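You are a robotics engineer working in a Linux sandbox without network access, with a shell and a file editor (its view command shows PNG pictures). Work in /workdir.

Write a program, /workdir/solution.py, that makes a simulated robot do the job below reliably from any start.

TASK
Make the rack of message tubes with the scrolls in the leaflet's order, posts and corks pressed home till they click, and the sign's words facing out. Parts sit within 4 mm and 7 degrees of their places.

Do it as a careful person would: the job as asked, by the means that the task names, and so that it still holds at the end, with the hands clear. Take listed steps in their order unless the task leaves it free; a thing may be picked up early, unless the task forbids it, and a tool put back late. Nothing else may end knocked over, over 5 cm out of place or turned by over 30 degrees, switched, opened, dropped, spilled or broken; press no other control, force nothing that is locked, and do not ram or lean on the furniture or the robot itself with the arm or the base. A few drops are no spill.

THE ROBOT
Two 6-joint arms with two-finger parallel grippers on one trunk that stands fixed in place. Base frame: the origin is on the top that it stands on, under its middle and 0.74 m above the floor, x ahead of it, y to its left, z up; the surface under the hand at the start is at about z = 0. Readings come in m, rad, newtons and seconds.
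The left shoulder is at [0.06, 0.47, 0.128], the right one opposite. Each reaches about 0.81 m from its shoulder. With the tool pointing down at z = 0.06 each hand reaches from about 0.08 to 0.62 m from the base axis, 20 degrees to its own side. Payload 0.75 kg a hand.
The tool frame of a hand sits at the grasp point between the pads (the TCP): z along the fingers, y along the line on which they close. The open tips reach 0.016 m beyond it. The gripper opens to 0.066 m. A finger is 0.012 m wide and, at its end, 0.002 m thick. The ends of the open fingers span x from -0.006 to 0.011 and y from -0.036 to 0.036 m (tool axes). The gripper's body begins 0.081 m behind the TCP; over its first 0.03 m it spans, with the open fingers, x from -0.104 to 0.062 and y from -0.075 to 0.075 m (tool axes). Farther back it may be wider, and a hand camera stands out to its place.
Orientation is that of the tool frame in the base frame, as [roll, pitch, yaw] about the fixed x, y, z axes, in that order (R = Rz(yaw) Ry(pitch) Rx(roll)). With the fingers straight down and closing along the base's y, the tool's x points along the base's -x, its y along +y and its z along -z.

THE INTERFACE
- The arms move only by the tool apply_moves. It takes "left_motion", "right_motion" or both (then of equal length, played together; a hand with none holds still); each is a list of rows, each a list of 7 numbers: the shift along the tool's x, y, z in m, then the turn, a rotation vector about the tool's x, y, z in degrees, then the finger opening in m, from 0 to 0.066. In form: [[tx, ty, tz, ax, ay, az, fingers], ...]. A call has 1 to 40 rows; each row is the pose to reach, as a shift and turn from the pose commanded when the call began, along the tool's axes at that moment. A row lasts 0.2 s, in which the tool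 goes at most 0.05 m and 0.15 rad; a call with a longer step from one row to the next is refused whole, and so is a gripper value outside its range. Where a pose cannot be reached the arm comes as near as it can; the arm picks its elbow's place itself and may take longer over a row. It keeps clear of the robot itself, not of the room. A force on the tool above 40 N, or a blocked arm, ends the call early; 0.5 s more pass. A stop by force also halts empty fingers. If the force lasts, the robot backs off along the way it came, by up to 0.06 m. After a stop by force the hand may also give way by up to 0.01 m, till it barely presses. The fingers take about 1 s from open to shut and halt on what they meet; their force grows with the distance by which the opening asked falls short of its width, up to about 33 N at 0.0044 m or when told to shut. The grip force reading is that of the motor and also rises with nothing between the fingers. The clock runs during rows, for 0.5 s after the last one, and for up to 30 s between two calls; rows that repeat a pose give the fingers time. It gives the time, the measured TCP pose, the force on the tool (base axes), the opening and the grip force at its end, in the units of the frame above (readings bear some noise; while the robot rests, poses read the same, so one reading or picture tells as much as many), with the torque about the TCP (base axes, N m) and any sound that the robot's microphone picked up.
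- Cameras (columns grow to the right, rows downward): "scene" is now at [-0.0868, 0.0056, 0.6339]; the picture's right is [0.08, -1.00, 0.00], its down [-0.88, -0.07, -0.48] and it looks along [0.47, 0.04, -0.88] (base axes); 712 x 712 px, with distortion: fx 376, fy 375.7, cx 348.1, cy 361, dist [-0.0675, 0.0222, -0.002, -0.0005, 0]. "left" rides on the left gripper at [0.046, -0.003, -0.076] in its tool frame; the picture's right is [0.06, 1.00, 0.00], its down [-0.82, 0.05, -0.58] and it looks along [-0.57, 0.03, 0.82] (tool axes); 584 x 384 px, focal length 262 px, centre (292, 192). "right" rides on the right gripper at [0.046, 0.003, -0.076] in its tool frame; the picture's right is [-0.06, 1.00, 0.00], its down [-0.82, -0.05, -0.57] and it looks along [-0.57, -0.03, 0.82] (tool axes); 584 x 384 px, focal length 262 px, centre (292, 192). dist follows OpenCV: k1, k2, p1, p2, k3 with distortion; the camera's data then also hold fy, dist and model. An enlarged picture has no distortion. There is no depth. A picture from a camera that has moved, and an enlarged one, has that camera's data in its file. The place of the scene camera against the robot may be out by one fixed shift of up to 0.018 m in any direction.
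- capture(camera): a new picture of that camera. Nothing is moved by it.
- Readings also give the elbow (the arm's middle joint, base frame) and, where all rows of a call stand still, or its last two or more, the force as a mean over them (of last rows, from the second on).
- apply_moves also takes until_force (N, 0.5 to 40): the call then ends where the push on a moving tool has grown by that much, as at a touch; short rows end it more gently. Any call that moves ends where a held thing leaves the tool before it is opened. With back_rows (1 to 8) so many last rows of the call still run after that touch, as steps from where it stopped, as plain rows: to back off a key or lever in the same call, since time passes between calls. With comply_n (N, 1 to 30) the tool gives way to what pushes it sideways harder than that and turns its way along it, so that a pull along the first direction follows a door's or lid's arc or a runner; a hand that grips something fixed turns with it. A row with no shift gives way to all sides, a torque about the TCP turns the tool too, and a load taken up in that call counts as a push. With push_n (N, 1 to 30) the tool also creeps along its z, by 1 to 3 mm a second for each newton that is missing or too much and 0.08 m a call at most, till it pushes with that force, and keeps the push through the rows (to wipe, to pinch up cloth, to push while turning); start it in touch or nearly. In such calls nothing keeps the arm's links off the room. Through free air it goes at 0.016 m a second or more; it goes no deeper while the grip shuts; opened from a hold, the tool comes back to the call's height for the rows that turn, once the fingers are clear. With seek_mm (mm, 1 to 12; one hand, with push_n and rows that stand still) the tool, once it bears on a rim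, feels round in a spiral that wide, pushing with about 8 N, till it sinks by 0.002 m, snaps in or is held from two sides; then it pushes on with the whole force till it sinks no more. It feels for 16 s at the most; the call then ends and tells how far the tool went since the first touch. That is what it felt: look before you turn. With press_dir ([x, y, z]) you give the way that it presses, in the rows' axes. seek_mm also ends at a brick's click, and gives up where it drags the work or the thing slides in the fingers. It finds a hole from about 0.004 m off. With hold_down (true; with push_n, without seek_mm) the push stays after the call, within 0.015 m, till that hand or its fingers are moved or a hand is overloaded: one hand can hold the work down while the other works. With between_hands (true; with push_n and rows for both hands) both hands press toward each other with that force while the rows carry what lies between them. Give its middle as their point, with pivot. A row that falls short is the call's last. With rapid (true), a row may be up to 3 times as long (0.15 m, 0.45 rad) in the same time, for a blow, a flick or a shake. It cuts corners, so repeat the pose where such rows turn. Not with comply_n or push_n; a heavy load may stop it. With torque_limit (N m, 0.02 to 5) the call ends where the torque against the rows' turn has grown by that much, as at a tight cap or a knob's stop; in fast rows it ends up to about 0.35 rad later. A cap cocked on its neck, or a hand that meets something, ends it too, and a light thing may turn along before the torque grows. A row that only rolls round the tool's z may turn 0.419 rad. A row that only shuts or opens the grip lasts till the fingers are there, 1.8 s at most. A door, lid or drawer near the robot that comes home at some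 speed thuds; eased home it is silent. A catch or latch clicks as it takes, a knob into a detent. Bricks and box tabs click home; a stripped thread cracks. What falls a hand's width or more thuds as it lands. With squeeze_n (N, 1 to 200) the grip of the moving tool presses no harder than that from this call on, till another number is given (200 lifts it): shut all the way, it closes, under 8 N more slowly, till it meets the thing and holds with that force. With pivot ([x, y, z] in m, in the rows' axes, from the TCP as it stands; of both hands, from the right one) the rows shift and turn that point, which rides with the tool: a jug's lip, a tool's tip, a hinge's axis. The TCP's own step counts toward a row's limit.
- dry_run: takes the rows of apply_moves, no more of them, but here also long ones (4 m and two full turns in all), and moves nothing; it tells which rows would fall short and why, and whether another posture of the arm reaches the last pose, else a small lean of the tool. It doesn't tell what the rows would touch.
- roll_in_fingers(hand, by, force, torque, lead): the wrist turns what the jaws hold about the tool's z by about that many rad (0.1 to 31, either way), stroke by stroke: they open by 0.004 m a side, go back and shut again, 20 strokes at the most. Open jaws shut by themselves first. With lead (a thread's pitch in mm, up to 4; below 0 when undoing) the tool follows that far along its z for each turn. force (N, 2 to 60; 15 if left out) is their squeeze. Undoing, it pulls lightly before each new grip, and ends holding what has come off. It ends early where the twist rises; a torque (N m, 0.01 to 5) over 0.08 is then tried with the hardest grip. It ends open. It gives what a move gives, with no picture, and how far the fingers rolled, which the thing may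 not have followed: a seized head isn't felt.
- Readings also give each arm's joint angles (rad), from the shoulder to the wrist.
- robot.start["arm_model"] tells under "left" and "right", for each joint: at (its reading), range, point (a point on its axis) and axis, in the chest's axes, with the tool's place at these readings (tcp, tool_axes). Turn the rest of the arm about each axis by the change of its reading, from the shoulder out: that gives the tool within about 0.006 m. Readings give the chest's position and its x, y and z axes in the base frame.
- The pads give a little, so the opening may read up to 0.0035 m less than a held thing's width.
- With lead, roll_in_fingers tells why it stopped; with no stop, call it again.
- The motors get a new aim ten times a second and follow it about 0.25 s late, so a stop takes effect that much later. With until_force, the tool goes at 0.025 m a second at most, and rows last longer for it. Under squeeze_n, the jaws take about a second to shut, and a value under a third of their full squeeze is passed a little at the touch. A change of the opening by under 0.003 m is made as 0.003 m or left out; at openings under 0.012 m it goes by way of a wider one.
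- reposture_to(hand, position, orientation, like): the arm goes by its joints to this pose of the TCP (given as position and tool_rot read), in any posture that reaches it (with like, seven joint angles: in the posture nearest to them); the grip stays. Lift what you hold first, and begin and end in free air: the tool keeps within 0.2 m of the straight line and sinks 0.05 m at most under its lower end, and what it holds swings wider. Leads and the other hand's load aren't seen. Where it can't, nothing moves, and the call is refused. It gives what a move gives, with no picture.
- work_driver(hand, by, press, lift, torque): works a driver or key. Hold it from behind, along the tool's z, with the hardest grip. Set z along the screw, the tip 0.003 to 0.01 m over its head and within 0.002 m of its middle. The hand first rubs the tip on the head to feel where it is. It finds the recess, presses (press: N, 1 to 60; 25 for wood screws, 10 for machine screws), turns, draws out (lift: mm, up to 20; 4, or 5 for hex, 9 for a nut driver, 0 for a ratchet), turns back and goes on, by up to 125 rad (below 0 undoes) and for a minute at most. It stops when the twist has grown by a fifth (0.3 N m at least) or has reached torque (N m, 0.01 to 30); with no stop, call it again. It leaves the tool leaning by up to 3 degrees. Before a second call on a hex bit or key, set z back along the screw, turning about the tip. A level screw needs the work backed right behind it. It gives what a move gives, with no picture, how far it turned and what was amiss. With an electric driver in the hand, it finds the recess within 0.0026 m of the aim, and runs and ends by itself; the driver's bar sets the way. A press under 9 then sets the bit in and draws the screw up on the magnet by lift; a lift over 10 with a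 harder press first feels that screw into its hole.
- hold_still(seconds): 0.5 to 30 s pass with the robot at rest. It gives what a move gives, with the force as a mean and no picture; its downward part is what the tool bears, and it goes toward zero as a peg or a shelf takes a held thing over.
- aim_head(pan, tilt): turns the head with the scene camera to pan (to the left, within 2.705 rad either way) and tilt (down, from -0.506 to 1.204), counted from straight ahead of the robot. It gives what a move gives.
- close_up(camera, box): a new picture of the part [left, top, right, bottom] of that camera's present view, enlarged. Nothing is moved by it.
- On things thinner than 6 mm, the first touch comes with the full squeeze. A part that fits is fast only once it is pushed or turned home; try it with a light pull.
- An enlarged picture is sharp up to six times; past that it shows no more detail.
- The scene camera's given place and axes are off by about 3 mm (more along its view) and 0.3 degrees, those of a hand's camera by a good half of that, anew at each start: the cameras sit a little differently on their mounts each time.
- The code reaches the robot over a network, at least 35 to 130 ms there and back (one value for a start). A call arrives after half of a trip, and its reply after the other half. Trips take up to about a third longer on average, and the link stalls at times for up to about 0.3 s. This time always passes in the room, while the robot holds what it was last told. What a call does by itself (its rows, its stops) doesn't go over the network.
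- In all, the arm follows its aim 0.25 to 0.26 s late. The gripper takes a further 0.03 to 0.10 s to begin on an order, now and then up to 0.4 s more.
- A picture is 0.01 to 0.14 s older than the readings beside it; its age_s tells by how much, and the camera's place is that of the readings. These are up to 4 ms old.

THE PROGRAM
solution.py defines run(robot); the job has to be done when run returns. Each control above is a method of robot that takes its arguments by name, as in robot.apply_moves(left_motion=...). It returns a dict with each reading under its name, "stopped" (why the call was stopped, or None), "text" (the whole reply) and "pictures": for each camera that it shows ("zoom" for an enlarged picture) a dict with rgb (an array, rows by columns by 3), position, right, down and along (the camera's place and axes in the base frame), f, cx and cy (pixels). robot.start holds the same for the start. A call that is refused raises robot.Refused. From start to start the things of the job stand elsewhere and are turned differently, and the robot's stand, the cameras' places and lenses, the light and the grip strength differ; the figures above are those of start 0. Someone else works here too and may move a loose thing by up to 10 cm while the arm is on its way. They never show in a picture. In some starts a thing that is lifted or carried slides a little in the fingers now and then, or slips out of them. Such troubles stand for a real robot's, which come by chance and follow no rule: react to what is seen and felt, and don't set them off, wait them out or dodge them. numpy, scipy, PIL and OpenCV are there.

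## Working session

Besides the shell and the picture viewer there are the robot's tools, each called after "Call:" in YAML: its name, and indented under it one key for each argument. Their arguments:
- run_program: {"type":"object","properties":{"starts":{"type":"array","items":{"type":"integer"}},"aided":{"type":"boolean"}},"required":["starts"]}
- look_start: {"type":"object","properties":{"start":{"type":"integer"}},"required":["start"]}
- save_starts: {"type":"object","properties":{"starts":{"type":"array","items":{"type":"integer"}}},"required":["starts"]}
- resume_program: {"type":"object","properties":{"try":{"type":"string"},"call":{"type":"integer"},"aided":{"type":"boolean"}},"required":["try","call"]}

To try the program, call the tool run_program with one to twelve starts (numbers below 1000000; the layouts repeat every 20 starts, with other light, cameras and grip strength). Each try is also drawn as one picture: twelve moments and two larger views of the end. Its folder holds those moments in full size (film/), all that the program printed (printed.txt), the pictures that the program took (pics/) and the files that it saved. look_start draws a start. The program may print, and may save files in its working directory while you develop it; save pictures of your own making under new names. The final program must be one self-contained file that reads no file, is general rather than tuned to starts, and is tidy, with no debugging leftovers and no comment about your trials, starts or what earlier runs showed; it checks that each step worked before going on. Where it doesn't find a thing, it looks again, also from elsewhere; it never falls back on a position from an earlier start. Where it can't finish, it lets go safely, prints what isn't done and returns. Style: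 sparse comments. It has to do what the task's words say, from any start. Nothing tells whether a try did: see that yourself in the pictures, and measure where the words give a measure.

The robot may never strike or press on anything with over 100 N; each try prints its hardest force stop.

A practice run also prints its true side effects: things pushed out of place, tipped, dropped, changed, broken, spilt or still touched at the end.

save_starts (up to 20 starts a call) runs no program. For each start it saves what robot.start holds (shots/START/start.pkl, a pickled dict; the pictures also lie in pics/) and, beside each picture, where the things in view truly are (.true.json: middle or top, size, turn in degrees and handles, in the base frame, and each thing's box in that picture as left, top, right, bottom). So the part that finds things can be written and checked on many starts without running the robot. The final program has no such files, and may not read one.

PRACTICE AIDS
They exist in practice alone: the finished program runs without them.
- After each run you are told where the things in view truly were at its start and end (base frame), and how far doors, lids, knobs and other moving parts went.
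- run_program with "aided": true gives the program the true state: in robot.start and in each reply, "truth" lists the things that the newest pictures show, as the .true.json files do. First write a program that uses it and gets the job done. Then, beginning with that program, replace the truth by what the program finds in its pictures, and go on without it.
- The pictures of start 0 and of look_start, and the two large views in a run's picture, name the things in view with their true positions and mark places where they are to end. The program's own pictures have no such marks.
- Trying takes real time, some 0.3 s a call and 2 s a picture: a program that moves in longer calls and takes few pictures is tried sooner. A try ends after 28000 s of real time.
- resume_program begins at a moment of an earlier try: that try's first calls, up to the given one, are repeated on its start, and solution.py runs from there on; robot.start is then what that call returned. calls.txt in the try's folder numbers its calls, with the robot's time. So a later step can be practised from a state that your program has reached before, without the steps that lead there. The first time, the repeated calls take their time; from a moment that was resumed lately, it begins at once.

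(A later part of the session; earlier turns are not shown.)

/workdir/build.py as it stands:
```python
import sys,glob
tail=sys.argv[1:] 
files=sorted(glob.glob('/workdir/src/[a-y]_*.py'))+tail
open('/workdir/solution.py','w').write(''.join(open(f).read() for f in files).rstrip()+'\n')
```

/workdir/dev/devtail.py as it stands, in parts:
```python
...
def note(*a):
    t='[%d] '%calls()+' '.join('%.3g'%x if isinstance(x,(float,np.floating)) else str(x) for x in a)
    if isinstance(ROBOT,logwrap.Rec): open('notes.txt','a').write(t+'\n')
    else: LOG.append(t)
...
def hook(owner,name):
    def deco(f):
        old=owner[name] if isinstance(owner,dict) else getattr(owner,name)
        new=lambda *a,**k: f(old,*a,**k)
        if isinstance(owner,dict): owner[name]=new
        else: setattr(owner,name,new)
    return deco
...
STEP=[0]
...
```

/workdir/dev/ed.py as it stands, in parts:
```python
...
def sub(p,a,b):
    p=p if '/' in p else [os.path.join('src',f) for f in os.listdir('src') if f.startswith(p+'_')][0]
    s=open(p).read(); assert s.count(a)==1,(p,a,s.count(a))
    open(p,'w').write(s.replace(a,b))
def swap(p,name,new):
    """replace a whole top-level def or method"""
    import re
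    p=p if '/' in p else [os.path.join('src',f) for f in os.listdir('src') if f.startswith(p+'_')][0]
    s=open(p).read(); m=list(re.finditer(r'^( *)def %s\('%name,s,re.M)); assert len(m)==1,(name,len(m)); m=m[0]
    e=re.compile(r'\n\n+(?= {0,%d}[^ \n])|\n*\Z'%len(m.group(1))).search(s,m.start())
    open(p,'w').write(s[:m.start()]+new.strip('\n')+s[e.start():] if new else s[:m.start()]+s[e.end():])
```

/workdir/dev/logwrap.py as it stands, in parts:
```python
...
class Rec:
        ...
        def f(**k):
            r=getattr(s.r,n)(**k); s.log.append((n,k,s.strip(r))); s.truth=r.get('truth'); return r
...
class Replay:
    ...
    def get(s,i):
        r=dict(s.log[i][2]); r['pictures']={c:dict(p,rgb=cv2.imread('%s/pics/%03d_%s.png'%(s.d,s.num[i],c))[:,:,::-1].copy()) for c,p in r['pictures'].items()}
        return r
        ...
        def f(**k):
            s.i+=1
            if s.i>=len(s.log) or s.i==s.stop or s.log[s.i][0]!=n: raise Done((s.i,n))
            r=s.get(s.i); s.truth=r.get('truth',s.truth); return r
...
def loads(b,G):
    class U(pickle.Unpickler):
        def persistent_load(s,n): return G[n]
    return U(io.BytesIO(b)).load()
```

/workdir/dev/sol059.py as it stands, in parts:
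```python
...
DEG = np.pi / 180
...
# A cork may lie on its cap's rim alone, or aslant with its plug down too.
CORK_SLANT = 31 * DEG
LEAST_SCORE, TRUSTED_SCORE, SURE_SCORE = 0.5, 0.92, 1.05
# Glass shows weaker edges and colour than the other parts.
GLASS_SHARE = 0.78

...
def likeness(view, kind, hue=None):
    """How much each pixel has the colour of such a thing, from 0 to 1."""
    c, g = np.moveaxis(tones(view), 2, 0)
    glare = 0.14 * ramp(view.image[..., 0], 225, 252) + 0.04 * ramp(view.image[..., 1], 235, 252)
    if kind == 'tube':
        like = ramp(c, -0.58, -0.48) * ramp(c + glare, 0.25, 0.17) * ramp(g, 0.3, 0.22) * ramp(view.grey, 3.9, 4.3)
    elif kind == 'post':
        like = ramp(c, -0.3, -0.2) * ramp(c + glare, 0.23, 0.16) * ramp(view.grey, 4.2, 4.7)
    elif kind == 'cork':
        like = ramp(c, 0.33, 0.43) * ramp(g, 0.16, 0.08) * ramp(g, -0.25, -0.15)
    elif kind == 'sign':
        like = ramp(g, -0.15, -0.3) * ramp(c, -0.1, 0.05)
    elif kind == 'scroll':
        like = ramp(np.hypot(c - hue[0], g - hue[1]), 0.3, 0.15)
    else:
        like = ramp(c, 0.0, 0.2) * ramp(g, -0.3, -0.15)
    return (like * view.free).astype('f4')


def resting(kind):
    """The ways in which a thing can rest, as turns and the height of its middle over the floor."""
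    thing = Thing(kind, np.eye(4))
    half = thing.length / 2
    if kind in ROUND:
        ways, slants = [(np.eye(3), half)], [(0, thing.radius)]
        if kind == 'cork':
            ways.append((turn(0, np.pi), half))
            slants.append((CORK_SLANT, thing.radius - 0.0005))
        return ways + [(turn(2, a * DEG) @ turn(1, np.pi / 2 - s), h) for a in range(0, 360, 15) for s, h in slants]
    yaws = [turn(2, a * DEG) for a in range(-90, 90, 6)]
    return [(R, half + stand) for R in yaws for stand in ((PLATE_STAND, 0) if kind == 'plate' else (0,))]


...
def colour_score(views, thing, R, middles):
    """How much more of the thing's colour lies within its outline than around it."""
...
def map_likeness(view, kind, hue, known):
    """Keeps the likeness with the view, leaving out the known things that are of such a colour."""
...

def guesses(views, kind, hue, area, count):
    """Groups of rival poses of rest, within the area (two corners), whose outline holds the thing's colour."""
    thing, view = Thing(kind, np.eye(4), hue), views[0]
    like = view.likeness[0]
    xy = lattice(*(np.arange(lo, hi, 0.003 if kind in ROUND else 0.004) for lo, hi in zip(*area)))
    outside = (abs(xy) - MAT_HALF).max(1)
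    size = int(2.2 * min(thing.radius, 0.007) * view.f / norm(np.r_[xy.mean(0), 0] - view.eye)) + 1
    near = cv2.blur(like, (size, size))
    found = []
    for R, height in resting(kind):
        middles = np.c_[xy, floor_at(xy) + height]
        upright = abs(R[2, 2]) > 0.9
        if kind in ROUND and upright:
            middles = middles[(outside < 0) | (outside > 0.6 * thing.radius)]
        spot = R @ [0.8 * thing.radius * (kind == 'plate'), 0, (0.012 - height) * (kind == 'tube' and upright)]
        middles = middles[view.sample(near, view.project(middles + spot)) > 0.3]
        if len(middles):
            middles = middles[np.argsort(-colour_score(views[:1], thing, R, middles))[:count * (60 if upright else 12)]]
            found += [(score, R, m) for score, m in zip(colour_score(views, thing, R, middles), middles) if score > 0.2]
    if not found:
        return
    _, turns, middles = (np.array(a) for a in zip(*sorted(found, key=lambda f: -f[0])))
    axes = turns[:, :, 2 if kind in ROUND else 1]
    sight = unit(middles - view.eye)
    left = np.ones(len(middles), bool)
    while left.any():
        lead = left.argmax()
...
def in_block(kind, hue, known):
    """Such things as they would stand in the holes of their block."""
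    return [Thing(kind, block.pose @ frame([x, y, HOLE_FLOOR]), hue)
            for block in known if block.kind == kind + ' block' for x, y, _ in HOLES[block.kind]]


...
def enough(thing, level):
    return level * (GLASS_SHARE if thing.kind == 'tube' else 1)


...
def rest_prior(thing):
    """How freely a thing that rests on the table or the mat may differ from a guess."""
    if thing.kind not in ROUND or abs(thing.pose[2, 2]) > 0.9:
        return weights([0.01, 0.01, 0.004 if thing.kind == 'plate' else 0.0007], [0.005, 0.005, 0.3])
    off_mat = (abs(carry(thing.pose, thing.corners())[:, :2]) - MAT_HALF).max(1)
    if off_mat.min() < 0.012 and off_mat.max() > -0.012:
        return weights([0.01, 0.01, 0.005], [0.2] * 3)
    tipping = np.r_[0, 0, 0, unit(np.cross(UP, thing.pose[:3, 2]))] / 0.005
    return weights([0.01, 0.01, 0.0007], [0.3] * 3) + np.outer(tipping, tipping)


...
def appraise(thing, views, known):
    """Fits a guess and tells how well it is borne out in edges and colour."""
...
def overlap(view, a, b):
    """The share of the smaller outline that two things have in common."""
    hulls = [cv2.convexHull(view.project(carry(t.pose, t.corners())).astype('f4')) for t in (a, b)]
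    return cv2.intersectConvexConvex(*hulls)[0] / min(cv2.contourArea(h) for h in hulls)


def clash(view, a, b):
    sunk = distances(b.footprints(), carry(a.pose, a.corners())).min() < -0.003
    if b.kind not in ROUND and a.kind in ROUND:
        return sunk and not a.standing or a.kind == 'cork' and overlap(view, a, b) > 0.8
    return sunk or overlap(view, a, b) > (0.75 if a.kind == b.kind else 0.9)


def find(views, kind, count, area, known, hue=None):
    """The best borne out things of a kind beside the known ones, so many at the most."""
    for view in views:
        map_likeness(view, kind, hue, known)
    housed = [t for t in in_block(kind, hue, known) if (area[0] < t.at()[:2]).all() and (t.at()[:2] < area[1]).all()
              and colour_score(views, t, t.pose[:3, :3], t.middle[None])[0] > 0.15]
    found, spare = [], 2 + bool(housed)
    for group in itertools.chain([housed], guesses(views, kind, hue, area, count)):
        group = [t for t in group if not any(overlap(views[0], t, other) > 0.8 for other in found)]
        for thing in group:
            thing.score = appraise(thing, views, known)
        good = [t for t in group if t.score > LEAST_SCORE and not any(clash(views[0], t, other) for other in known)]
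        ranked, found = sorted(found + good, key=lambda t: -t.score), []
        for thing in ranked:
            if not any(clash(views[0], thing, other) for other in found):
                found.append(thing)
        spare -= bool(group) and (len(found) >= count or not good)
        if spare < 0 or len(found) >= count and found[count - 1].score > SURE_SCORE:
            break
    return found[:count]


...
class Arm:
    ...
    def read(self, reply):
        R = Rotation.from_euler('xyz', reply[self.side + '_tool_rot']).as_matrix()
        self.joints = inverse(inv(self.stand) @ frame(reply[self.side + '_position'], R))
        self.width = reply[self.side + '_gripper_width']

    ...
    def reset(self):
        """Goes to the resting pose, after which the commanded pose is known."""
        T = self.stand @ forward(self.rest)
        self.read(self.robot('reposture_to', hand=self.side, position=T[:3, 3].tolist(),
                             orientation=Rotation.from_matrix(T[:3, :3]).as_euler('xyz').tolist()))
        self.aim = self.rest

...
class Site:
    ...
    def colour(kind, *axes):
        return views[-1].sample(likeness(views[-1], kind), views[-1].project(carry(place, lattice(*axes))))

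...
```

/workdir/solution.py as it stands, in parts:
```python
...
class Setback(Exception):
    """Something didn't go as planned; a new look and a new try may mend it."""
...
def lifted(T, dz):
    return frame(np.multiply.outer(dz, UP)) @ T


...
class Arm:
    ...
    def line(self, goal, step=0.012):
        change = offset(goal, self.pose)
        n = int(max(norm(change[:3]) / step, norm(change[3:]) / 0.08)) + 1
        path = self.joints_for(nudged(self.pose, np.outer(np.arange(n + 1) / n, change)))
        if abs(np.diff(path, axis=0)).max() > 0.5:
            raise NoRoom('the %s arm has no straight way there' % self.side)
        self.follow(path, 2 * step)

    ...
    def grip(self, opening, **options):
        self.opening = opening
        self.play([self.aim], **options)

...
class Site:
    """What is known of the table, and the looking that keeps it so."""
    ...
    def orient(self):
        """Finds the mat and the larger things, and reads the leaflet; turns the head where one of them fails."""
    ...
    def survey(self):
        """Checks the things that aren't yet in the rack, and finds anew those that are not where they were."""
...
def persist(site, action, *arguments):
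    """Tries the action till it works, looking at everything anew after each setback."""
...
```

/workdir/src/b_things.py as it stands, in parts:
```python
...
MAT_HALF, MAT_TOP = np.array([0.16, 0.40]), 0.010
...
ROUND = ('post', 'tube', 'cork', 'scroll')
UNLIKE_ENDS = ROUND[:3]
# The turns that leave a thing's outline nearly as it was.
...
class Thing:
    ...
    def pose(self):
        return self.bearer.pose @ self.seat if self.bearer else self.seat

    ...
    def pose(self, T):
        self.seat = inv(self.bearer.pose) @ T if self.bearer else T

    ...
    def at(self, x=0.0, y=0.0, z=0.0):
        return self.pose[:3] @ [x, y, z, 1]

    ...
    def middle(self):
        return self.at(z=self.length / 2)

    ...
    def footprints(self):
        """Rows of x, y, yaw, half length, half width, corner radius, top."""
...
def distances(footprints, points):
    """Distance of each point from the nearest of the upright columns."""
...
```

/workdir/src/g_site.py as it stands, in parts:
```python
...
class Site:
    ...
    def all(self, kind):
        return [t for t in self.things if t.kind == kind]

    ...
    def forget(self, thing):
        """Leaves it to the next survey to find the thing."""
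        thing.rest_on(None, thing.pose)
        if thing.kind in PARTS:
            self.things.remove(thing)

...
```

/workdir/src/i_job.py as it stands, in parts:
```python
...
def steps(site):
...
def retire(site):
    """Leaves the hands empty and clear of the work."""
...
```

```bash
cd /workdir; cat src/e_arm.py; cat dev/droptail.py; cat dev/f1.py
```

```text
# ---------------------------------------------------------------- the arms

UPPER_ARM, FOREARM, HAND, CRANK = 0.30594, 0.300, 0.1998, 0.1974
JOINT_LOW = np.array([-2.9, -1.7, 0.55, -1.35, 0.25, -2.9])
JOINT_HIGH = np.array([2.9, 1.15, 2.95, 1.35, 2.1, 2.9])
JOINT_STIFFNESS = np.array([43, 265, 227, 10, 37, 10.4])
# By how much a joint trails its aim: from friction, and for each metre of the hand's lever.
JOINT_FRICTION = np.array([3.7, 9.5, 6.1, 2.5, 4.9, 5.6]) * 1e-3
JOINT_SAG = np.array([0, 47, 22, 140, 48, 0]) * 1e-3
SHOULDER = np.eye(6)[1]
RUN_UP = np.array([8, 0, 0, 12, 0, 12]) * 1e-3
FINGER_TIP, WIDE_OPEN = 0.016, 0.066
# Points on the fingers' rail, the camera, the hand's overhang and the wrist.
GRIPPER_BODY = [
    np.vstack([lattice(np.linspace(-1, 1, 5) * (0.035 - 0.2 * abs(y)), [y], [-0.078, -0.105])
               for y in np.linspace(-0.075, 0.075, 11)]),
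    lattice([0.030, 0.046, 0.062], [-0.015, 0, 0.015], [-0.078, -0.100]),
    np.vstack([lattice(np.linspace(-0.104, -0.032, 5), [-0.024, 0, 0.024], [-0.088]),
               lattice([-0.115, -0.032], [-0.024, 0, 0.024], [-0.110, -0.135])]),
    lattice([-0.04, 0, 0.04], [-0.04, 0, 0.04], [-0.105, -0.14, -0.18, -0.22])]
# Spread of the errors in the joint readings, the shoulder's place, and the camera's place and turn.
CALIBRATION_PRIOR = weights([0.015] * 3, [0.05] * 3, [0.008] * 3, [0.002] * 3, [0.005] * 3)
VIEW_NOISE = inv(weights([0.0002] * 3, [0.0007] * 3))


def forward(q):
    waist = turn(2, q[..., 0])
    R = waist @ turn(1, q[..., 1] + q[..., 2])
    wrist = (waist @ turn(1, q[..., 1] + CRANK))[..., 2] * UPPER_ARM + R[..., 2] * FOREARM
    R = R @ turn(2, q[..., 3]) @ turn(1, q[..., 4]) @ turn(2, q[..., 5])
    return frame(wrist + R[..., 2] * HAND, R)


def inverse(T):
    w = T[..., :3, 3] - T[..., :3, 2] * HAND
    waist, out = np.arctan2(w[..., 1], w[..., 0]), norm(w[..., :2], axis=-1)
    bend = np.arccos(np.clip(((w ** 2).sum(-1) - UPPER_ARM ** 2 - FOREARM ** 2) / (2 * UPPER_ARM * FOREARM), -1, 1))
    upper = np.arctan2(out, w[..., 2]) - np.arctan2(FOREARM * np.sin(bend), UPPER_ARM + FOREARM * np.cos(bend))
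    R = np.swapaxes(turn(2, waist) @ turn(1, upper + bend), -1, -2) @ T[..., :3, :3]
    return np.stack([waist, upper - CRANK, bend + CRANK, np.arctan2(R[..., 1, 2], R[..., 0, 2]),
                     np.arccos(np.clip(R[..., 2, 2], -1, 1)), np.arctan2(R[..., 2, 1], -R[..., 2, 0])], -1)


def jacobian(q, about):
    return offset(forward(q + np.eye(6) * 1e-5) @ frame(about), forward(q) @ frame(about)).T / 1e-5


def lead(q, ways):
    """How far the aim runs ahead of joints that move the given ways (-1 to 1)."""
    sag = -JOINT_SAG * jacobian(q, [0, 0, -0.12])[2]
    return ways * (JOINT_FRICTION + 0.4 * abs(sag)) - sag


def pointing(azimuth, tilt=0.0, roll=0.0):
    return turn(2, azimuth) @ turn(1, np.pi - tilt) @ turn(2, roll)


def finger_points(opening, side):
    points = []
    for back in (0, 0.004, 0.009, 0.015, 0.022, 0.030, 0.040, 0.052, 0.066, 0.078):
        k = min(back / 0.066, 1)
        xs = np.linspace(-0.004 - 0.025 * k, 0.010 + 0.018 * k, 3 + int(3 * k))
        points.append(lattice(xs, side * (opening / 2 + np.array([0, 0.002 + 0.024 * k])), [FINGER_TIP - back]))
    return np.vstack(points)


def gripper_points(opening):
    """Points on the gripper's skin, and the room that each should keep."""
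    points = np.vstack([finger_points(opening, -1), finger_points(opening, 1), *GRIPPER_BODY])
    return points, np.clip((FINGER_TIP - points[:, 2]) * 0.06, 0, 0.012)


class Link:
    """The robot's controls; keeps what the microphone picks up."""

    def __init__(self, robot):
        self.robot, self.start, self.heard = robot, robot.start, ''

    def __call__(self, control, **arguments):
        try:
            reply = getattr(self.robot, control)(**arguments)
        except self.robot.Refused as why:
            raise Setback(str(why))
        self.heard += str(reply.get('heard') or '')
        return reply

    @property
    def clicked(self):
        return 'snap' in self.heard


class Arm:
    def __init__(self, robot, side):
        self.robot, self.side, self.sign = robot, side, 1 if side == 'left' else -1
        self.stand = frame([0.06, 0.47 * self.sign, 0.128])
        self.origin = np.eye(4)
        self.errors, self.covariance, self.views = np.zeros(15), inv(CALIBRATION_PRIOR), []
        self.opening, self.held = WIDE_OPEN, None
        self.read(robot.start)
        self.aim = self.joints
        self.mount = inv(self.stand @ forward(self.joints)) @ stated_pose(robot.start['pictures'][side])
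        self.rest = inverse(frame([0.19, -0.02 * self.sign, 0.172], pointing(0)))

    def read(self, reply):
        R = Rotation.from_euler('xyz', reply[self.side + '_tool_rot']).as_matrix()
        self.joints = inverse(inv(self.stand) @ frame(reply[self.side + '_position'], R))
        self.width = reply[self.side + '_gripper_width']

    def tool(self, q, errors=None):
        errors = self.errors if errors is None else errors
        return frame(errors[6:9]) @ self.origin @ self.stand @ forward(q + errors[:6])

    def camera(self, q, errors):
        return self.tool(q, errors) @ frame(errors[9:12]) @ self.mount @ frame(R=rot(errors[12:]))

    def joints_for(self, T):
        return inverse(inv(frame(self.errors[6:9]) @ self.origin @ self.stand) @ T) - self.errors[:6]

    @property
    def pose(self):
        return self.tool(self.joints)

    @property
    def shoulder(self):
        return (self.origin @ self.stand)[:3, 3] + self.errors[6:9]

    @property
    def lost(self):
        """Whether the fingers have shut on nothing where they held a thing."""
        return self.held is not None and self.width < 1.1 * self.held.radius

    @property
    def parked(self):
        return self.aim is self.rest

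    def unhindered(self, q):
        """Whether the elbow keeps off the wall at the table's right end, and the forearm off the trunk."""
        trunk = -self.stand[:3, 3] @ turn(2, q[..., 0])
        wrist = UPPER_ARM * np.sin(q[..., 1] + CRANK) + FOREARM * np.sin(q[..., 1] + q[..., 2])
        off_trunk = np.hypot(np.maximum(trunk[..., 0] - wrist, 0), trunk[..., 1]) > 0.10
        return off_trunk & (self.shoulder[1] + 0.3 * np.sin(q[..., 0]) * np.sin(q[..., 1]) > 0.062 - TABLE_END)

    def reaches(self, q):
        return ((q > JOINT_LOW) & (q < JOINT_HIGH)).all(-1) & self.unhindered(q)

    def reset(self):
        """Goes to the resting pose, after which the commanded pose is known."""
        T = self.stand @ forward(self.rest)
        self.read(self.robot('reposture_to', hand=self.side, position=T[:3, 3].tolist(),
                             orientation=Rotation.from_matrix(T[:3, :3]).as_euler('xyz').tolist()))
        self.aim = self.rest

    def play(self, aims, **options):
        """One row for each set of joints."""
        for first in range(0, len(aims), 40):
            chunk = np.array(aims[first:first + 40])
            steps = offset(inv(forward(self.aim)) @ forward(chunk), np.eye(4))
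            rows = np.c_[steps[:, :3], steps[:, 3:] / DEG, np.full(len(chunk), self.opening)]
            reply = self.robot('apply_moves', **{self.side + '_motion': rows.tolist()}, **options)
            self.read(reply)
            stopped = reply['stopped'] or 'out of reach' in reply['text'] and 'the %s arm fell short' % self.side
            self.aim = self.joints if stopped else chunk[-1]
            if stopped:
                raise Setback(stopped)

    def sweep(self, vias, step=0.035):
        """Moves the aim through the sets of joints, in rows no longer than the step."""
        aims, last = [], self.aim
        for q in vias:
            poses = forward(np.linspace(last, q, 9))
            travel = offset(poses[1:], poses[:-1])
            n = 8 * max(norm(travel[:, :3], axis=1).max() / step, norm(travel[:, 3:], axis=1).max() / 0.13)
            aims += list(np.linspace(last, q, int(n) + 2)[1:])
            last = q
        self.play(aims)

    def follow(self, path, step):
        """Takes the joints along the path, with the aim leading each by its slack."""
        aims, ways = [], np.zeros(6)
        for a, b in zip(path, path[1:]):
            before, ways = ways, np.clip(ways + (b - a) / 0.004, -1, 1)
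            aims += [a + lead(a, ways)] * (not aims or bool(abs(ways - before).max() > 0.7)) + [b + lead(b, ways)]
        self.sweep(aims, step)

    def line(self, goal, step=0.012):
        change = offset(goal, self.pose)
        n = int(max(norm(change[:3]) / step, norm(change[3:]) / 0.08)) + 1
        path = self.joints_for(nudged(self.pose, np.outer(np.arange(n + 1) / n, change)))
        if abs(np.diff(path, axis=0)).max() > 0.5:
            raise NoRoom('the %s arm has no straight way there' % self.side)
        self.follow(path, 2 * step)

    def peck(self, goal, run_up=True):
        """Rises and comes down on the goal. Joints stick in small steps, so the idle ones take a run-up."""
        top, half, near, end = self.joints_for(lifted(goal, np.array([0.011, 0.007, 0.0035, 0])))
        start = top - np.sign(end - top + 1e-6 * self.sign) * RUN_UP * run_up
        up = self.joints_for(lifted(self.pose, max(0.001, goal[2, 3] + 0.010 - self.pose[2, 3])))
        self.follow([self.joints, up, start, half, half, near, end], 0.03)
        if norm(self.error(goal, np.zeros(3))[:2]) > 0.012:
            raise Setback('the %s hand was held off its way' % self.side)

    def error(self, goal, about):
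        return offset(goal @ frame(about), self.pose @ frame(about))

    def motion(self, about):
        """How a point of the tool shifts and turns with each joint."""
        return np.kron(np.eye(2), self.origin[:3, :3]) @ jacobian(self.joints + self.errors[:6], about)

    @property
    def push(self):
        """The downward force that the shoulder has beyond its friction."""
        beyond = (self.aim - self.joints - lead(self.joints, 1))[1]
        return beyond * JOINT_STIFFNESS[1] / norm(forward(self.joints)[:2, 3])

    def sink(self, goal, about, force=4.0):
        """Lowers the tool by the shoulder; gives how far above the goal it was held up."""
        for _ in range(25):
            left = -self.error(goal, about)[2]
            if left < 0.0006 or self.push > force:
                break
            slack = max(0, (self.joints + lead(self.joints, 0.5) - self.aim)[1])
            self.play([self.aim + SHOULDER * (slack - min(0.8 * left + 0.0002, 0.004) / self.motion(about)[2, 1])])
        return left

    def bear(self, force, about, track):
        """Has a point of the tool push down with that force, on the upright through the track pose."""
        q = self.joints_for(lifted(track, -self.error(track, about)[2]))
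        self.sweep([q + lead(q, SHOULDER) - force * self.motion(about)[2] / JOINT_STIFFNESS], 0.008)

    def relax(self, rows=1):
        """Stops pushing."""
        self.sweep([self.joints + lead(self.joints, 0.3 * SHOULDER)] * rows)

    def grip(self, opening, **options):
        self.opening = opening
        self.play([self.aim], **options)

    def forearm(self):
        """Points about the forearm, in the tool frame."""
        back = (turn(2, self.joints[3]) @ turn(1, self.joints[4]) @ turn(2, self.joints[5]))[2]
        return np.vstack([lattice(*[[-0.035, 0.035]] * 3) - HAND * UP - length * back for length in (0, 0.22)])

    def mask(self, view, body=False):
        parts = [finger_points(self.width + 0.002, side) for side in (-1, 1)] + [*GRIPPER_BODY, self.forearm()] * body
        clear = np.ones_like(view.free)
        for points in parts:
            view.blot(clear, carry(self.pose, points))
        view.free = view.free * cv2.erode(clear, np.ones((7, 7)))

    def look(self, things, wide=False):
        """A picture by the hand's camera; where it shows the mat well, it also refines the calibration."""
        picture = self.robot('capture', camera=self.side)['pictures'][self.side]
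        q = self.joints = inverse(inv(self.stand) @ stated_pose(picture) @ inv(self.mount))
        view = View(picture, self.camera(q, self.errors))
        self.mask(view)
        J = np.stack([offset(self.camera(q, self.errors + e * 1e-5), view.pose) for e in np.eye(15)], 1) / 1e-5
        spread = J @ self.covariance @ J.T + 9 * VIEW_NOISE
        if np.trace(spread[3:, 3:]) > 0.012 ** 2:
            view.match_mat(spread, things)
            wide = True
        info = None if wide else view.locate(spread, things)
        if info is None:
            info = view.locate(spread + inv(weights([0.004] * 3, [0.008] * 3)), things, (12, 6, 3))
        view.located = info is not None
        if view.located:
            self.views.append((q, view.pose, np.linalg.cholesky(inv(inv(info + np.eye(6)) + VIEW_NOISE))))
            self.calibrate()
        view.pose = self.camera(q, self.errors)
        return view

    def calibrate(self):
        q, seen, root = (np.array(a) for a in zip(*self.views))

        def misfit(errors):
            return np.einsum('ni,nij->nj', offset(self.camera(q, errors), seen), root).ravel()

        for scale in (300.0, 20.0, 4.0):
            self.errors, info = solve(misfit, CALIBRATION_PRIOR / scale ** 2, scale, self.errors, 2)
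        self.covariance = inv(info * scale ** 2 + CALIBRATION_PRIOR)


RNG=np.random.default_rng(int(os.getcwd().split('start')[-1]) if 'start' in os.getcwd() else 0); DROPPED=set()
P_DROP={'plate':.9,'tube':.35,'scroll':.4,'post':.35,'cork':.25,'sign':0}
@hook(G,'pick')
def _(old,site,arm,thing,hold):
    old(site,arm,thing,hold)
    if STEP[0] not in DROPPED:
        DROPPED.add(STEP[0])
        if RNG.random()<P_DROP[thing.kind]:
            h=RNG.uniform(.025,.09); arm.line(lifted(arm.pose,h)); note('DROP',thing.kind,h*1e3)
            arm.grip(2*thing.radius+.006); arm.grip(0)
            raise Setback('DROP '+thing.kind)
import sys,glob; sys.path.insert(0,'/workdir/dev')
exec(open('/workdir/solution.py').read())
def heights(view,pose,ys):
    z=np.arange(-0.01,0.045,0.0005)
    return view.sample(likeness(view,'sign'),view.project(carry(pose,lattice([-0.0025],ys,z)))).reshape(len(ys),-1).sum(1)*0.5
OUT=[]
@hook(G,'see_rack')
def _(old,site,views):
    old(site,views)
    for a in site.arms:
        if a.held and a.held.kind=='sign':
            OUT.append('[%d] z%.1f %s'%(calls(),(a.held.at()[2]-site.place('sign')[2,3])*1e3,heights(views[-1].unmasked(),a.held.pose,[-0.036,-0.033,0.033,0.036]).round().astype(int)))
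for d in sys.argv[1:]:
    f=glob.glob(d+'/state20_*')
    if not f: continue
    ROBOT=logwrap.Replay(d); ROBOT.i=int(f[0][:-4].split('_')[-1]); QUIET[:]=[1]; OUT[:]=[]
    s=SITE=logwrap.loads(open(f[0],'rb').read(),G); s.robot.robot=ROBOT
    try: install(s,'sign',0.0)
    except BaseException as e: OUT.append(repr(e))
    print(d[-12:],' '.join(OUT),flush=True)
```

```bash
cd /workdir; cp -r src src_bak_067; cat dev/ed.py; python3 - <<'E'
exec(open('/workdir/dev/ed.py').read())
sub('d','''CORK_SLANT = 31 * DEG
''','''CORK_SLANT = 31 * DEG
# A long part that has fallen may lie with one end up on a block, or on top of it.
PROPPED_SLANTS, BLOCK_TOP = DEG * np.array([12, 22, 32, 42]), 0.019
''')
sub('d','''def resting(kind):''','''def resting(kind, propped):''')
sub('d','''        if kind == 'cork':
            ways.append(''','''        if propped:
            ways, slants = [], [(s, thing.radius * np.cos(s) + half * np.sin(s)) for s in PROPPED_SLANTS]
            slants.append((0, thing.radius + BLOCK_TOP))
        elif kind == 'cork':
            ways.append(''')
sub('d','''def guesses(views, kind, hue, area, count):
    """Groups of rival poses of rest, within the area (two corners), whose outline holds the thing's colour."""''',
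'''def guesses(views, kind, hue, area, count, props):
    """Groups of rival poses of rest, within the area (two corners), whose outline holds the thing's colour.

    With props, which are footprints, they are poses that rest on one of those.
    """''')
sub('d','''in resting(kind):''','''in resting(kind, bool(props)):''')
sub('d','''> 0.3]
        if len(middles):
''','''> 0.3]
        if props and len(middles):
            spine = middles[:, None] + np.outer(np.linspace(0, thing.length / 2, 6), R[:, 2])
            middles = middles[abs(distances(props, spine).min(1) - thing.radius) < 0.004]
        if len(middles):
''')
sub('d','''    if off_mat.min() < 0.012 and off_mat.max() > -0.012:''','''    if off_mat.min() < 0.012 and off_mat.max() > -0.012 or thing.middle[2] > MAT_TOP + thing.radius + 0.004:''')
swap('d','find','''def find(views, kind, count, area, known, hue=None):
    """The best borne out things of a kind beside the known ones, so many at the most."""
    for view in views:
        map_likeness(view, kind, hue, known)
    housed = [t for t in in_block(kind, hue, known) if (area[0] < t.at()[:2]).all() and (t.at()[:2] < area[1]).all()
              and colour_score(views, t, t.pose[:3, :3], t.middle[None])[0] > 0.15]
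    groups = itertools.chain([housed], guesses(views, kind, hue, area, count, []))
    found = sift(groups, 2 + bool(housed), views, count, known, [])
    if kind in LONG and sum(t.score > enough(t, TRUSTED_SCORE) for t in found) < count:
        props = [row for t in known if t.kind != 'leaflet' for row in t.footprints()]
        found = sift(guesses(views, kind, hue, area, count, props), 1, views, count, known, found)
    return found[:count]
''')
sub('d','''def find(views, kind, count''','''def sift(groups, spare, views, count, known, found):
    """Adds the guesses that are borne out to what is found, best first; gives up after some spare groups."""
    for group in groups:
        group = [t for t in group if not any(overlap(views[0], t, other) > 0.8 for other in found)]
        for thing in group:
            thing.score = appraise(thing, views, known)
        good = [t for t in group if t.score > LEAST_SCORE and not any(clash(views[0], t, other) for other in known)]
        ranked, found = sorted(found + good, key=lambda t: -t.score), []
        for thing in ranked:
            if not any(clash(views[0], thing, other) for other in found):
                found.append(thing)
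        spare -= bool(group) and (len(found) >= count or not good)
        if spare < 0 or len(found) >= count and found[count - 1].score > SURE_SCORE:
            break
    return found


def find(views, kind, count''')
sub('b','''UNLIKE_ENDS = ROUND[:3]''','''UNLIKE_ENDS, LONG = ('post', 'tube', 'cork'), ('post', 'tube', 'scroll')''')
E
cat dev/devtail.py; cat dev/logwrap.py
```

```text
import os; os.chdir('/workdir')
def sub(p,a,b):
    p=p if '/' in p else [os.path.join('src',f) for f in os.listdir('src') if f.startswith(p+'_')][0]
    s=open(p).read(); assert s.count(a)==1,(p,a,s.count(a))
    open(p,'w').write(s.replace(a,b))
def swap(p,name,new):
    """replace a whole top-level def or method"""
    import re
    p=p if '/' in p else [os.path.join('src',f) for f in os.listdir('src') if f.startswith(p+'_')][0]
    s=open(p).read(); m=list(re.finditer(r'^( *)def %s\('%name,s,re.M)); assert len(m)==1,(name,len(m)); m=m[0]
    e=re.compile(r'\n\n+(?= {0,%d}[^ \n])|\n*\Z'%len(m.group(1))).search(s,m.start())
    open(p,'w').write(s[:m.start()]+new.strip('\n')+s[e.start():] if new else s[:m.start()]+s[e.end():])


import sys,os,time,pickle,traceback,functools; sys.path.insert(0,'/workdir/dev')
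import logwrap
np.set_printoptions(precision=1,suppress=True,linewidth=200)
QUIET=[]; IMG={}; ROBOT=None; LOG=[]; SITE=None
def calls(): return len(ROBOT.log)-1 if isinstance(ROBOT,logwrap.Rec) else ROBOT.i
def note(*a):
    t='[%d] '%calls()+' '.join('%.3g'%x if isinstance(x,(float,np.floating)) else str(x) for x in a)
    if isinstance(ROBOT,logwrap.Rec): open('notes.txt','a').write(t+'\n')
    else: LOG.append(t)
def picture(view,things,col=(255,0,0)):
    img=IMG.get(id(view.rgb),(0,None))[1]
    for t in things: img=logwrap.draw(view,placed(t.pose,visible_edges(view,t,SITE.things if SITE and t.bearer not in SITE.arms else [])[0]),col,img=img)
    if len(IMG)>6: IMG.pop(next(iter(IMG)))
    IMG[id(view.rgb)]=view.rgb,img; d='' if isinstance(ROBOT,logwrap.Rec) else '/workdir/v/'
    cv2.imwrite(d+'o%04d%s.jpg'%(calls(),'s'*(view.rgb.shape[1]!=584)),(view.rgb if img is None else img)[:,:,::-1],[1,92])
def wrap(robot):
    global ROBOT
    ROBOT=robot if isinstance(robot,logwrap.Replay) else logwrap.Rec(robot); return ROBOT
def hook(owner,name):
    def deco(f):
        old=owner[name] if isinstance(owner,dict) else getattr(owner,name)
        new=lambda *a,**k: f(old,*a,**k)
        if isinstance(owner,dict): owner[name]=new
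        else: setattr(owner,name,new)
    return deco
G=globals()
@hook(G,'refit')
def _(old,thing,views,others,prior,reach):
    c=frame([0,0,thing.length/2]); b=thing.pose@c; r=old(thing,views,others,prior,reach)
    note('  fit',thing.kind,'r%d'%(reach*1e3),offset(thing.pose@c,b)*1e3,r,'' if getattr(views[0],'located',1) else 'unlocated')
    for v in views:
        if reach<.01 and not QUIET: picture(v,[thing],(255,255,0) if thing.bearer in SITE.arms else (255,0,0))
    return r
@hook(Arm,'peck')
def _(old,s,goal,*a):
    old(s,goal,*a); note('  peck',-s.error(goal,s.held.seat[:3,3] if s.held else np.zeros(3))*1e3,'push %.1f'%s.push)
@hook(G,'enter')
def _(old,arm,*a,**k):
    note('ENTER',arm.held.kind,arm.side,'tilt',tilt(arm.pose)); r=old(arm,*a,**k); note('ENTERED',int(r)); return r
@hook(G,'let_go')
def _(old,site,arm,b,pose):
    note('LETGO',arm.held.kind,(arm.held.at()-pose[:3,3])*1e3); old(site,arm,b,pose)
@hook(Arm,'sink')
def _(old,s,goal,about,*a):
    n=calls(); r=old(s,goal,about,*a); note('  sink',calls()-n,-s.error(goal,about)*1e3,'push %.1f'%s.push,s.robot.heard); return r
@hook(Arm,'bear')
def _(old,s,f,about,*a):
    old(s,f,about,*a); note('   bear',f,-s.error(a[0],about)*1e3,'F',ROBOT.log[-1][2][s.side+'_ft_force'] if isinstance(ROBOT,logwrap.Rec) else '',s.robot.heard)
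@hook(Arm,'grip')
def _(old,s,*a,**k):
    old(s,*a,**k); note('  grip',a[0]*1e3,s.width*1e3)
def tilt(T): return round(np.arccos(-T[2,2])/DEG)
@hook(G,'plan')
def _(old,site,things,goal,*a,**k):
    t=time.process_time(); r=old(site,things,goal,*a,**k)
    if r[1]: note('PLAN',r[1].kind,'cost',r[0],r[2].side,'from',r[1].middle*1e3,'up %.1f'%r[1].pose[2,2],'pitch',round(np.arctan2(-r[3][0,2],-r[3][2,2])/DEG),'goal' if r[4] is goal else (r[4][:3,3]*1e3,round(r[4][2,2])),'cpu %.1f'%(time.process_time()-t))
    else: note('PLAN none',things[0].kind)
    return r
@hook(Site,'survey')
def _(old,s,*a):
    QUIET.append(1)
    try: r=old(s,*a)
    finally: QUIET.pop()
    note('SURVEY',' '.join('%s%s:%.2f'%(t.kind[0],(t.middle*1e3).round().astype(int),t.score) for t in s.things if t.kind in ROUND and not t.bearer and hasattr(t,'score'))); picture(s.scene,s.things); return r
@hook(Site,'in_order')
def _(old,s,h):
    r=old(s,h); note('ORDER',[[tuple(x) for x in h].index(x) for x in r],np.array(r).ravel()*100); return r
@hook(G,'withdraw')
def _(old,s):
    note('RECOVER'); return old(s)
@hook(G,'sign_faces')
def _(old,*a):
    r=old(*a); note('  faces',r*1e3); return r
@hook(G,'inspect')
def _(old,s,part,y):
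    r=old(s,part,y); note('INSPECT',part.kind,int(r[0]),r[1]*1e3); return r
@hook(G,'refit_ends')
def _(old,t,*a):
    z=t.pose[:3,2].copy(); s=t.surety; r=old(t,*a)
    if t.surety!=s: note('ENDS',t.kind,'up %.1f'%t.pose[2,2],s,t.surety,'FLIPPED'*int(z@t.pose[:3,2]<0))
    return r
@hook(Site,'__init__')
def _(old,s,*a):
    global SITE; SITE=s; old(s,*a)
@hook(Setback,'__init__')
def _(old,s,*a):
    old(s,*a); note('SETBACK',*a)
def dump(site,k):
    L=site.robot; keep=L.robot,L.start,getattr(site,'scene',None); L.robot=L.start=site.scene=None
    try: open('state%02d_%d.pkl'%(k,calls()),'wb').write(logwrap.dumps(site,G))
    finally:
        L.robot,L.start,site.scene=keep
STEP=[0]
@hook(G,'persist')
def _(old,site,action,*a):
    if isinstance(ROBOT,logwrap.Rec): dump(site,STEP[0]); ROBOT.save()
    note('STEP',STEP[0],*a[:2]); STEP[0]+=1
    return old(site,action,*a)
@hook(G,'run')
def _(old,robot):
    global SITE
    robot=wrap(robot)
    try:
        if os.path.exists('/workdir/dev/force.py') and robot.start['t']>1:
            exec(open('/workdir/dev/force.py').read(),G,dict(robot=robot))
        elif os.path.exists('/workdir/dev/resume.txt') and robot.start['t']>1:
            f=[l for l in open('/workdir/dev/resume.txt').read().split() if abs(pickle.load(open(os.path.dirname(l)+'/log.pkl','rb'))[int(l[:-4].split('_')[-1])][2]['t']-robot.start['t'])<.2][0]
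            site=SITE=logwrap.loads(open(f,'rb').read(),G); site.robot.robot=robot; STEP[0]=int(os.path.basename(f)[5:7])
            for step in list(steps(site))[STEP[0]:]: persist(site,*step)
            retire(site)
        else: old(robot)
    except Trouble as e: print('not done',e)
    except logwrap.Done: raise
    except Exception as e: note(traceback.format_exc()); print('CRASH',repr(e)[:200])
    finally: robot.save()
import pickle,glob,cv2,numpy as np
class Rec:
    def __init__(s,robot):
        s.r=robot; s.start=robot.start; s.Refused=robot.Refused; s.log=[('start',{},s.strip(robot.start))]; s.truth=robot.start.get('truth')
    def strip(s,r):
        return {a:(b if a!='pictures' else {c:{x:y for x,y in p.items() if x!='rgb'} for c,p in b.items()}) for a,b in r.items() if a!='truth' or r['pictures']}
    def __getattr__(s,n):
        def f(**k):
            r=getattr(s.r,n)(**k); s.log.append((n,k,s.strip(r))); s.truth=r.get('truth'); return r
        return f
    def save(s): pickle.dump(s.log,open('log.pkl','wb'))
class Done(Exception): pass
class Replay:
    class Refused(Exception): pass
    def __init__(s,d,stop=None):
        s.d=d; s.log=pickle.load(open(d+'/log.pkl','rb')); s.i=0; s.stop=stop; s.num=dict(zip([i for i,l in enumerate(s.log) if l[2]['pictures']],sorted({int(f.split('/')[-1].split('_')[0]) for f in glob.glob(d+'/pics/*.png')}))); s.start=s.get(0); s.truth=s.start.get('truth')
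    def get(s,i):
        r=dict(s.log[i][2]); r['pictures']={c:dict(p,rgb=cv2.imread('%s/pics/%03d_%s.png'%(s.d,s.num[i],c))[:,:,::-1].copy()) for c,p in r['pictures'].items()}
        return r
    def __getattr__(s,n):
        def f(**k):
            s.i+=1
            if s.i>=len(s.log) or s.i==s.stop or s.log[s.i][0]!=n: raise Done((s.i,n))
            r=s.get(s.i); s.truth=r.get('truth',s.truth); return r
        return f
    def save(s): pass
def draw(v,P,col=(255,0,0),img=None,k=1):
    img=cv2.resize(v.rgb,None,fx=k,fy=k,interpolation=cv2.INTER_CUBIC) if img is None else img
    for u in (v.project(P[:,:3])+.5)*k-.5:
        if abs(u).max()<5000: cv2.circle(img,tuple((u*8).astype(int)),6,col,-1,cv2.LINE_AA,3)
    return img
def show(ims,cols,name='/workdir/v/a.png'):
    h=max(i.shape[0] for i in ims);w=max(i.shape[1] for i in ims)
    W=np.zeros((h*((len(ims)+cols-1)//cols),w*cols,3),'u1')
    for k,i in enumerate(ims): W[k//cols*h:k//cols*h+i.shape[0],k%cols*w:k%cols*w+i.shape[1]]=i
    cv2.imwrite(name,W[:,:,::-1])
import io
def dumps(obj,G):
    class P(pickle.Pickler):
        def persistent_id(s,o):
            if isinstance(o,type) and G.get(o.__name__) is o and o.__name__ in ('Site','Thing','Arm','View','Space','Link'): return o.__name__
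        def reducer_override(s,o):
            if type(o).__name__ in ('Site','Thing','Arm','View','Space','Link'): return _new,(type(o),),o.__dict__
            return NotImplemented
    f=io.BytesIO(); P(f).dump(obj); return f.getvalue()
def _new(c): return c.__new__(c)
def loads(b,G):
    class U(pickle.Unpickler):
        def persistent_load(s,n): return G[n]
    return U(io.BytesIO(b)).load()
```

```bash
cd /workdir; python3 build.py dev/devtail.py; cat > dev/q1.py <<'E'
import sys; sys.path.insert(0,'/workdir/dev')
exec(open('/workdir/solution.py').read())
import glob
d='/workdir/runs/067_start246'; ROBOT=logwrap.Replay(d,stop=660); f=glob.glob(d+'/state11_*')[0]; ROBOT.i=int(f[:-4].split('_')[-1])
s=SITE=logwrap.loads(open(f,'rb').read(),G); s.robot.robot=ROBOT
@hook(G,'pick')
def _(old,site,arm,thing,hold):
    old(site,arm,thing,hold)
    arm.line(lifted(arm.pose,.0485)); arm.grip(2*thing.radius+.006); arm.grip(0)
    raise Setback('DROP '+thing.kind)
@hook(G,'appraise')
def _(old,t,*a):
    r=old(t,*a); note('    appraise',t.kind,t.middle*1e3,t.pose[:3,2]*100,r,t.edge,t.colour); return r
t=time.process_time()
try: persist(s,install,'scroll',0.04,s.hues[1])
except logwrap.Done as e: print(e)
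print('\n'.join(LOG[-40:]),time.process_time()-t)
E
python3 dev/q1.py
```

```text
setback: DROP scroll
(654, 'apply_moves')
[602] STEP 0 scroll 0.04
[602] PLAN scroll cost 1.18 right from [  71.8 -165.9   46.3] up 1.0 pitch 32 goal cpu 0.2
[605]   fit scroll r7 [ 0.4 -0.3  0.2  2.8 -6.7  0. ] 0.797 
[608]   sink 1 [ 0.1  0.3  0.1  1.4  0.4 -1.2] push -0.4 snap
[609]   grip 0 12
[611]   grip 19 19
[612]   grip 0 0
[612] SETBACK DROP scroll
[612] RECOVER
[650]   fit base r5 [-0.2 -0.   0.3 -1.7 -0.5 -2. ] 0.791 
[650]   fit tube block r5 [-0.2  0.1  0.1  0.5 -0.1 -0. ] 0.911 
[650]   fit scroll block r5 [ 0.2 -0.1 -0.3 -0.4  0.  -0.3] 0.877 
[650]   fit sign r5 [ 0.1 -0.2 -0.2  1.  -0.3  1.5] 0.795 
[650]   fit cork r5 [-0.2 -0.2 -0.2 -0.2 -1.  -0. ] 0.846 
[650]   fit cork r5 [ 0.1  0.1  0.3  0.5 -0.   0. ] 0.74 
[650]   fit cork r5 [ 0.1  0.1 -0.1  0.  -0.9 -0. ] 0.868 
[650]   fit cork r5 [ 0.1 -0.1 -0.1 -0.8  0.  -0. ] 0.836 
[650]   fit cork r5 [-0.2  0.3  0.   0.1  0.  30.8] 0.614 
[650]     appraise scroll [ 103.  -175.1   16.5] [96.4 26.7 -0. ] 1 0.816 0.371
[650]     appraise scroll [  91.8 -162.9   43. ] [ -0.  -0. 100.] 0.441 0.327 0.23
[650]     appraise scroll [ 105.3 -162.1   16.5] [-71.8  69.6  -0. ] 0.367 0.32 0.0935
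[650]     appraise scroll [  90.3 -167.9   38.6] [-74.8  10.5  65.5] 1.29 0.886 0.92
[650]     appraise scroll [ 105.9 -168.2   29.2] [-88.4  -1.9  46.8] 1.15 0.92 0.573
[650]     appraise scroll [  96.9 -167.5   35.8] [96.3 26.6  3.1] 0.696 0.506 0.38
[650]   fit scroll r4 [-0.9  0.2  1.   1.7 -3.5  2.5] 0.889 
[650] SURVEY c[ 122 -191   20]:1.36 c[81 59 21]:1.31 c[143 249  20]:1.31 c[  78 -392   20]:1.29 c[-28 425  13]:0.99 s[  89 -168   40]:1.29
[650] PLAN scroll cost 1.39 right from [  89.4 -167.7   39.5] up 0.7 pitch 42 goal cpu 0.3
[651] SETBACK the right arm has no straight way there
[652] PLAN scroll cost 1.39 right from [  89.4 -167.7   39.5] up 0.7 pitch 42 goal cpu 0.3 5.559463082
```

```bash
cd /workdir; python3 - <<'E'
exec(open('/workdir/dev/ed.py').read())
sub('d','sum(t.score > enough(t, TRUSTED_SCORE) for t in found) < count','sum(t.score > enough(t, SURE_SCORE) for t in found) < count')
E
python3 build.py dev/devtail.py; nproc; cat > dev/q2.py <<'E'
import sys; sys.path.insert(0,'/workdir/dev')
exec(open('/workdir/solution.py').read())
import glob
OUT=[]
@hook(G,'sift')
def _(old,groups,spare,views,count,known,found):
    r=old(groups,spare,views,count,known,found)
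    if spare==1: OUT.append('P%s%s'%([round(t.score,2) for t in found[:count]],'' if r[:count]==found[:count] else ' CHANGED %s'%[(t.kind,round(t.score,2),(t.middle*1e3).round(),round(t.pose[2,2],2)) for t in r[:count] if t not in found]))
    return r
picture=lambda *a:0
for d in sys.argv[1:]:
    try:
        ROBOT=logwrap.Replay(d); f=glob.glob(d+'/state00_*')[0]; ROBOT.i=int(f[:-4].split('_')[-1])
        s=SITE=logwrap.loads(open(f,'rb').read(),G); s.robot.robot=ROBOT; OUT[:]=[]
        i=ROBOT.i; ROBOT.i=0; ROBOT.start=ROBOT.get(0); s=SITE=Site(ROBOT); s.orient()
        t=time.process_time(); s.survey()
        print(d[-12:],'%.0f'%(time.process_time()-t),*OUT,flush=True)
    except BaseException as e: print(d[-12:],repr(e)[:80])
E
ls -d runs/06[0-7]_* runs/058_* runs/057_* | xargs -n 4 -P 4 python3 dev/q2.py
```

```text
2
057_start119 17
058_start128 20 P[np.float64(1.08), np.float64(0.93), np.float64(0.92), np.float64(0.92), np.float64(0.79)]
058_start120 19 P[np.float64(1.07), np.float64(0.9), np.float64(0.84), np.float64(0.81), np.float64(0.79)]
057_start109 27 P[np.float64(0.97), np.float64(0.85), np.float64(0.84), np.float64(0.82)] P[np.float64(0.78)]
057_start129 19
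058_start124 17
058_start140 20 P[np.float64(1.01)]
057_start116 16
057_start133 16
058_start125 16
058_start153 17
057_start149 16
057_start117 27 P[np.float64(1.14), np.float64(1.0), np.float64(0.96), np.float64(0.9), np.float64(0.82)]
058_start126 17
058_start169 27 P[np.float64(1.06), np.float64(0.88), np.float64(0.86), np.float64(0.85)] P[np.float64(0.74)]
057_start118 18
061_start202 18
064_start203 IndexError('list index out of range')
065_start203 IndexError('list index out of range')
066_start221 17
066_start229 16
067_start240 17
066_start224 17
067_start245 14
066_start232 23 P[np.float64(1.06), np.float64(1.04), np.float64(0.98), np.float64(0.88), np.float64(0.81)]
067_start251 18
067_start246 19
066_start236 16
061_start203 67 P[np.float64(1.14), np.float64(0.93), np.float64(0.89), np.float64(0.79), np.float64(0.71)] P[np.float64(0.51)] P[np.float64(0.71)] P[] P[] P[np.float64(0.56)] P[np.float64(0.52)] P[] P[np.float64(0.56)] P[] P[]
062_start203 IndexError('list index out of range')
063_start203 IndexError('list index out of range')
067_start254 18
067_start247 17
066_start238 19 P[np.float64(1.28), np.float64(1.03)]
```

```bash
cd /workdir; cat dev/force.old; sed -n 605,622p runs/067_start246/calls.txt | cut -c1-120
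```

```text
import glob
global SITE
site=SITE=logwrap.loads(open(glob.glob('/workdir/runs/061_start203/state09_*')[0],'rb').read(),G); site.robot.robot=robot; STEP[0]=9
for arm in site.arms: arm.read(robot.start); arm.reset()
site.robot('aim_head',pan=HEAD_POSES[0][0],tilt=HEAD_POSES[0][1])
site.survey()
persist(site,*list(steps(site))[9])
retire(site)
605 860.3 s capture
606 861.5 s apply_moves
607 862.9 s apply_moves
608 863.7 s apply_moves
609 865.2 s apply_moves
610 867.0 s apply_moves
611 868.8 s apply_moves
612 870.5 s apply_moves
613 872.3 s apply_moves
614 873.4 s apply_moves
615 876.6 s apply_moves
616 877.4 s reposture_to
617 877.4 s close_up
618 877.4 s close_up
619 877.5 s close_up
620 879.7 s apply_moves
621 880.4 s apply_moves
622 880.7 s capture
```

```bash
cd /workdir; cat > dev/force.py <<'E'
import glob
global SITE
site=SITE=logwrap.loads(open(glob.glob('/workdir/runs/067_start246/state11_*')[0],'rb').read(),G); site.robot.robot=robot; STEP[0]=11
for arm in site.arms: arm.read(robot.start); arm.reset()
site.forget([t for t in site.all('scroll') if t.hue==site.hues[1]][0])
site.survey()
persist(site,*list(steps(site))[11])
persist(site,*list(steps(site))[12])
retire(site)
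E
python3 build.py dev/devtail.py
```

```text
(no output)
```

Call:
resume_program:
  try: "067_start246"
  call: 616
  aided: true

```text
start 246: the program ran to its end; ended at 1330 s after 299 calls; force stops 0; side effects: none; picture: runs/068_start246/film.png
truly, at the start (base frame, m): rack top plate middle [0.27, 0.015, 0.021], turned -90.0 degrees; message tube middle [0.336, 0.277, 0.053], turned -102.0 degrees; pink message scroll middle [0.437, -0.292, 0.046], turned -90.0 degrees; message tube middle [0.412, 0.465, 0.012], turned -5.0 degrees; yellow message scroll middle [0.437, -0.151, 0.046], turned -90.0 degrees; message tube middle [0.519, 0.317, 0.053], turned -158.0 degrees; green message scroll middle [0.437, -0.339, 0.046], turned -90.0 degrees; message tube middle [0.493, 0.193, 0.053], turned -62.0 degrees; blue message scroll middle [0.437, -0.198, 0.046], turned -90.0 degrees; message tube middle [0.458, -0.016, 0.053], turned 51.0 degrees; purple message scroll middle [0.437, -0.245, 0.046], turned -90.0 degrees; rack sign middle [0.27, -0.225, 0.025], turned -90.0 degrees; rack post middle [0.184, -0.057, 0.009], turned -178.0 degrees; rack post middle [0.179, 0.008, 0.009], turned 44.0 degrees; cork stopper middle [0.508, 0.264, 0.021], turned -102.0 degrees; cork stopper middle [0.337, 0.432, 0.013], turned -180.0 degrees
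truly, at the end (base frame, m): rack top plate middle [0.388, 0.017, 0.069], turned -90.0 degrees; message tube middle [0.388, 0.017, 0.063], turned -167.0 degrees; pink message scroll middle [0.39, 0.096, 0.057], turned -20.0 degrees; message tube middle [0.388, 0.096, 0.063], turned 150.0 degrees; yellow message scroll middle [0.386, 0.06, 0.057], turned -176.0 degrees; message tube middle [0.388, -0.063, 0.063], turned 161.0 degrees; green message scroll middle [0.387, 0.019, 0.057], turned -49.0 degrees; message tube middle [0.389, -0.023, 0.063], turned -95.0 degrees; blue message scroll middle [0.437, -0.198, 0.046], turned -90.0 degrees; message tube middle [0.388, 0.057, 0.063], turned 81.0 degrees; purple message scroll middle [0.437, -0.245, 0.046], turned -90.0 degrees; rack sign middle [0.27, -0.225, 0.025], turned -90.0 degrees; rack post middle [0.387, 0.127, 0.051], turned -60.0 degrees; rack post middle [0.389, -0.093, 0.051], turned 126.0 degrees; cork stopper middle [0.508, 0.264, 0.021], turned -102.0 degrees; cork stopper middle [0.337, 0.432, 0.013], turned -180.0 degrees
setback: no scroll is to be seen
setback: the fingers missed the scroll
setback: the fingers missed the scroll
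setback: the fingers missed the scroll
setback: the fingers missed the scroll
```

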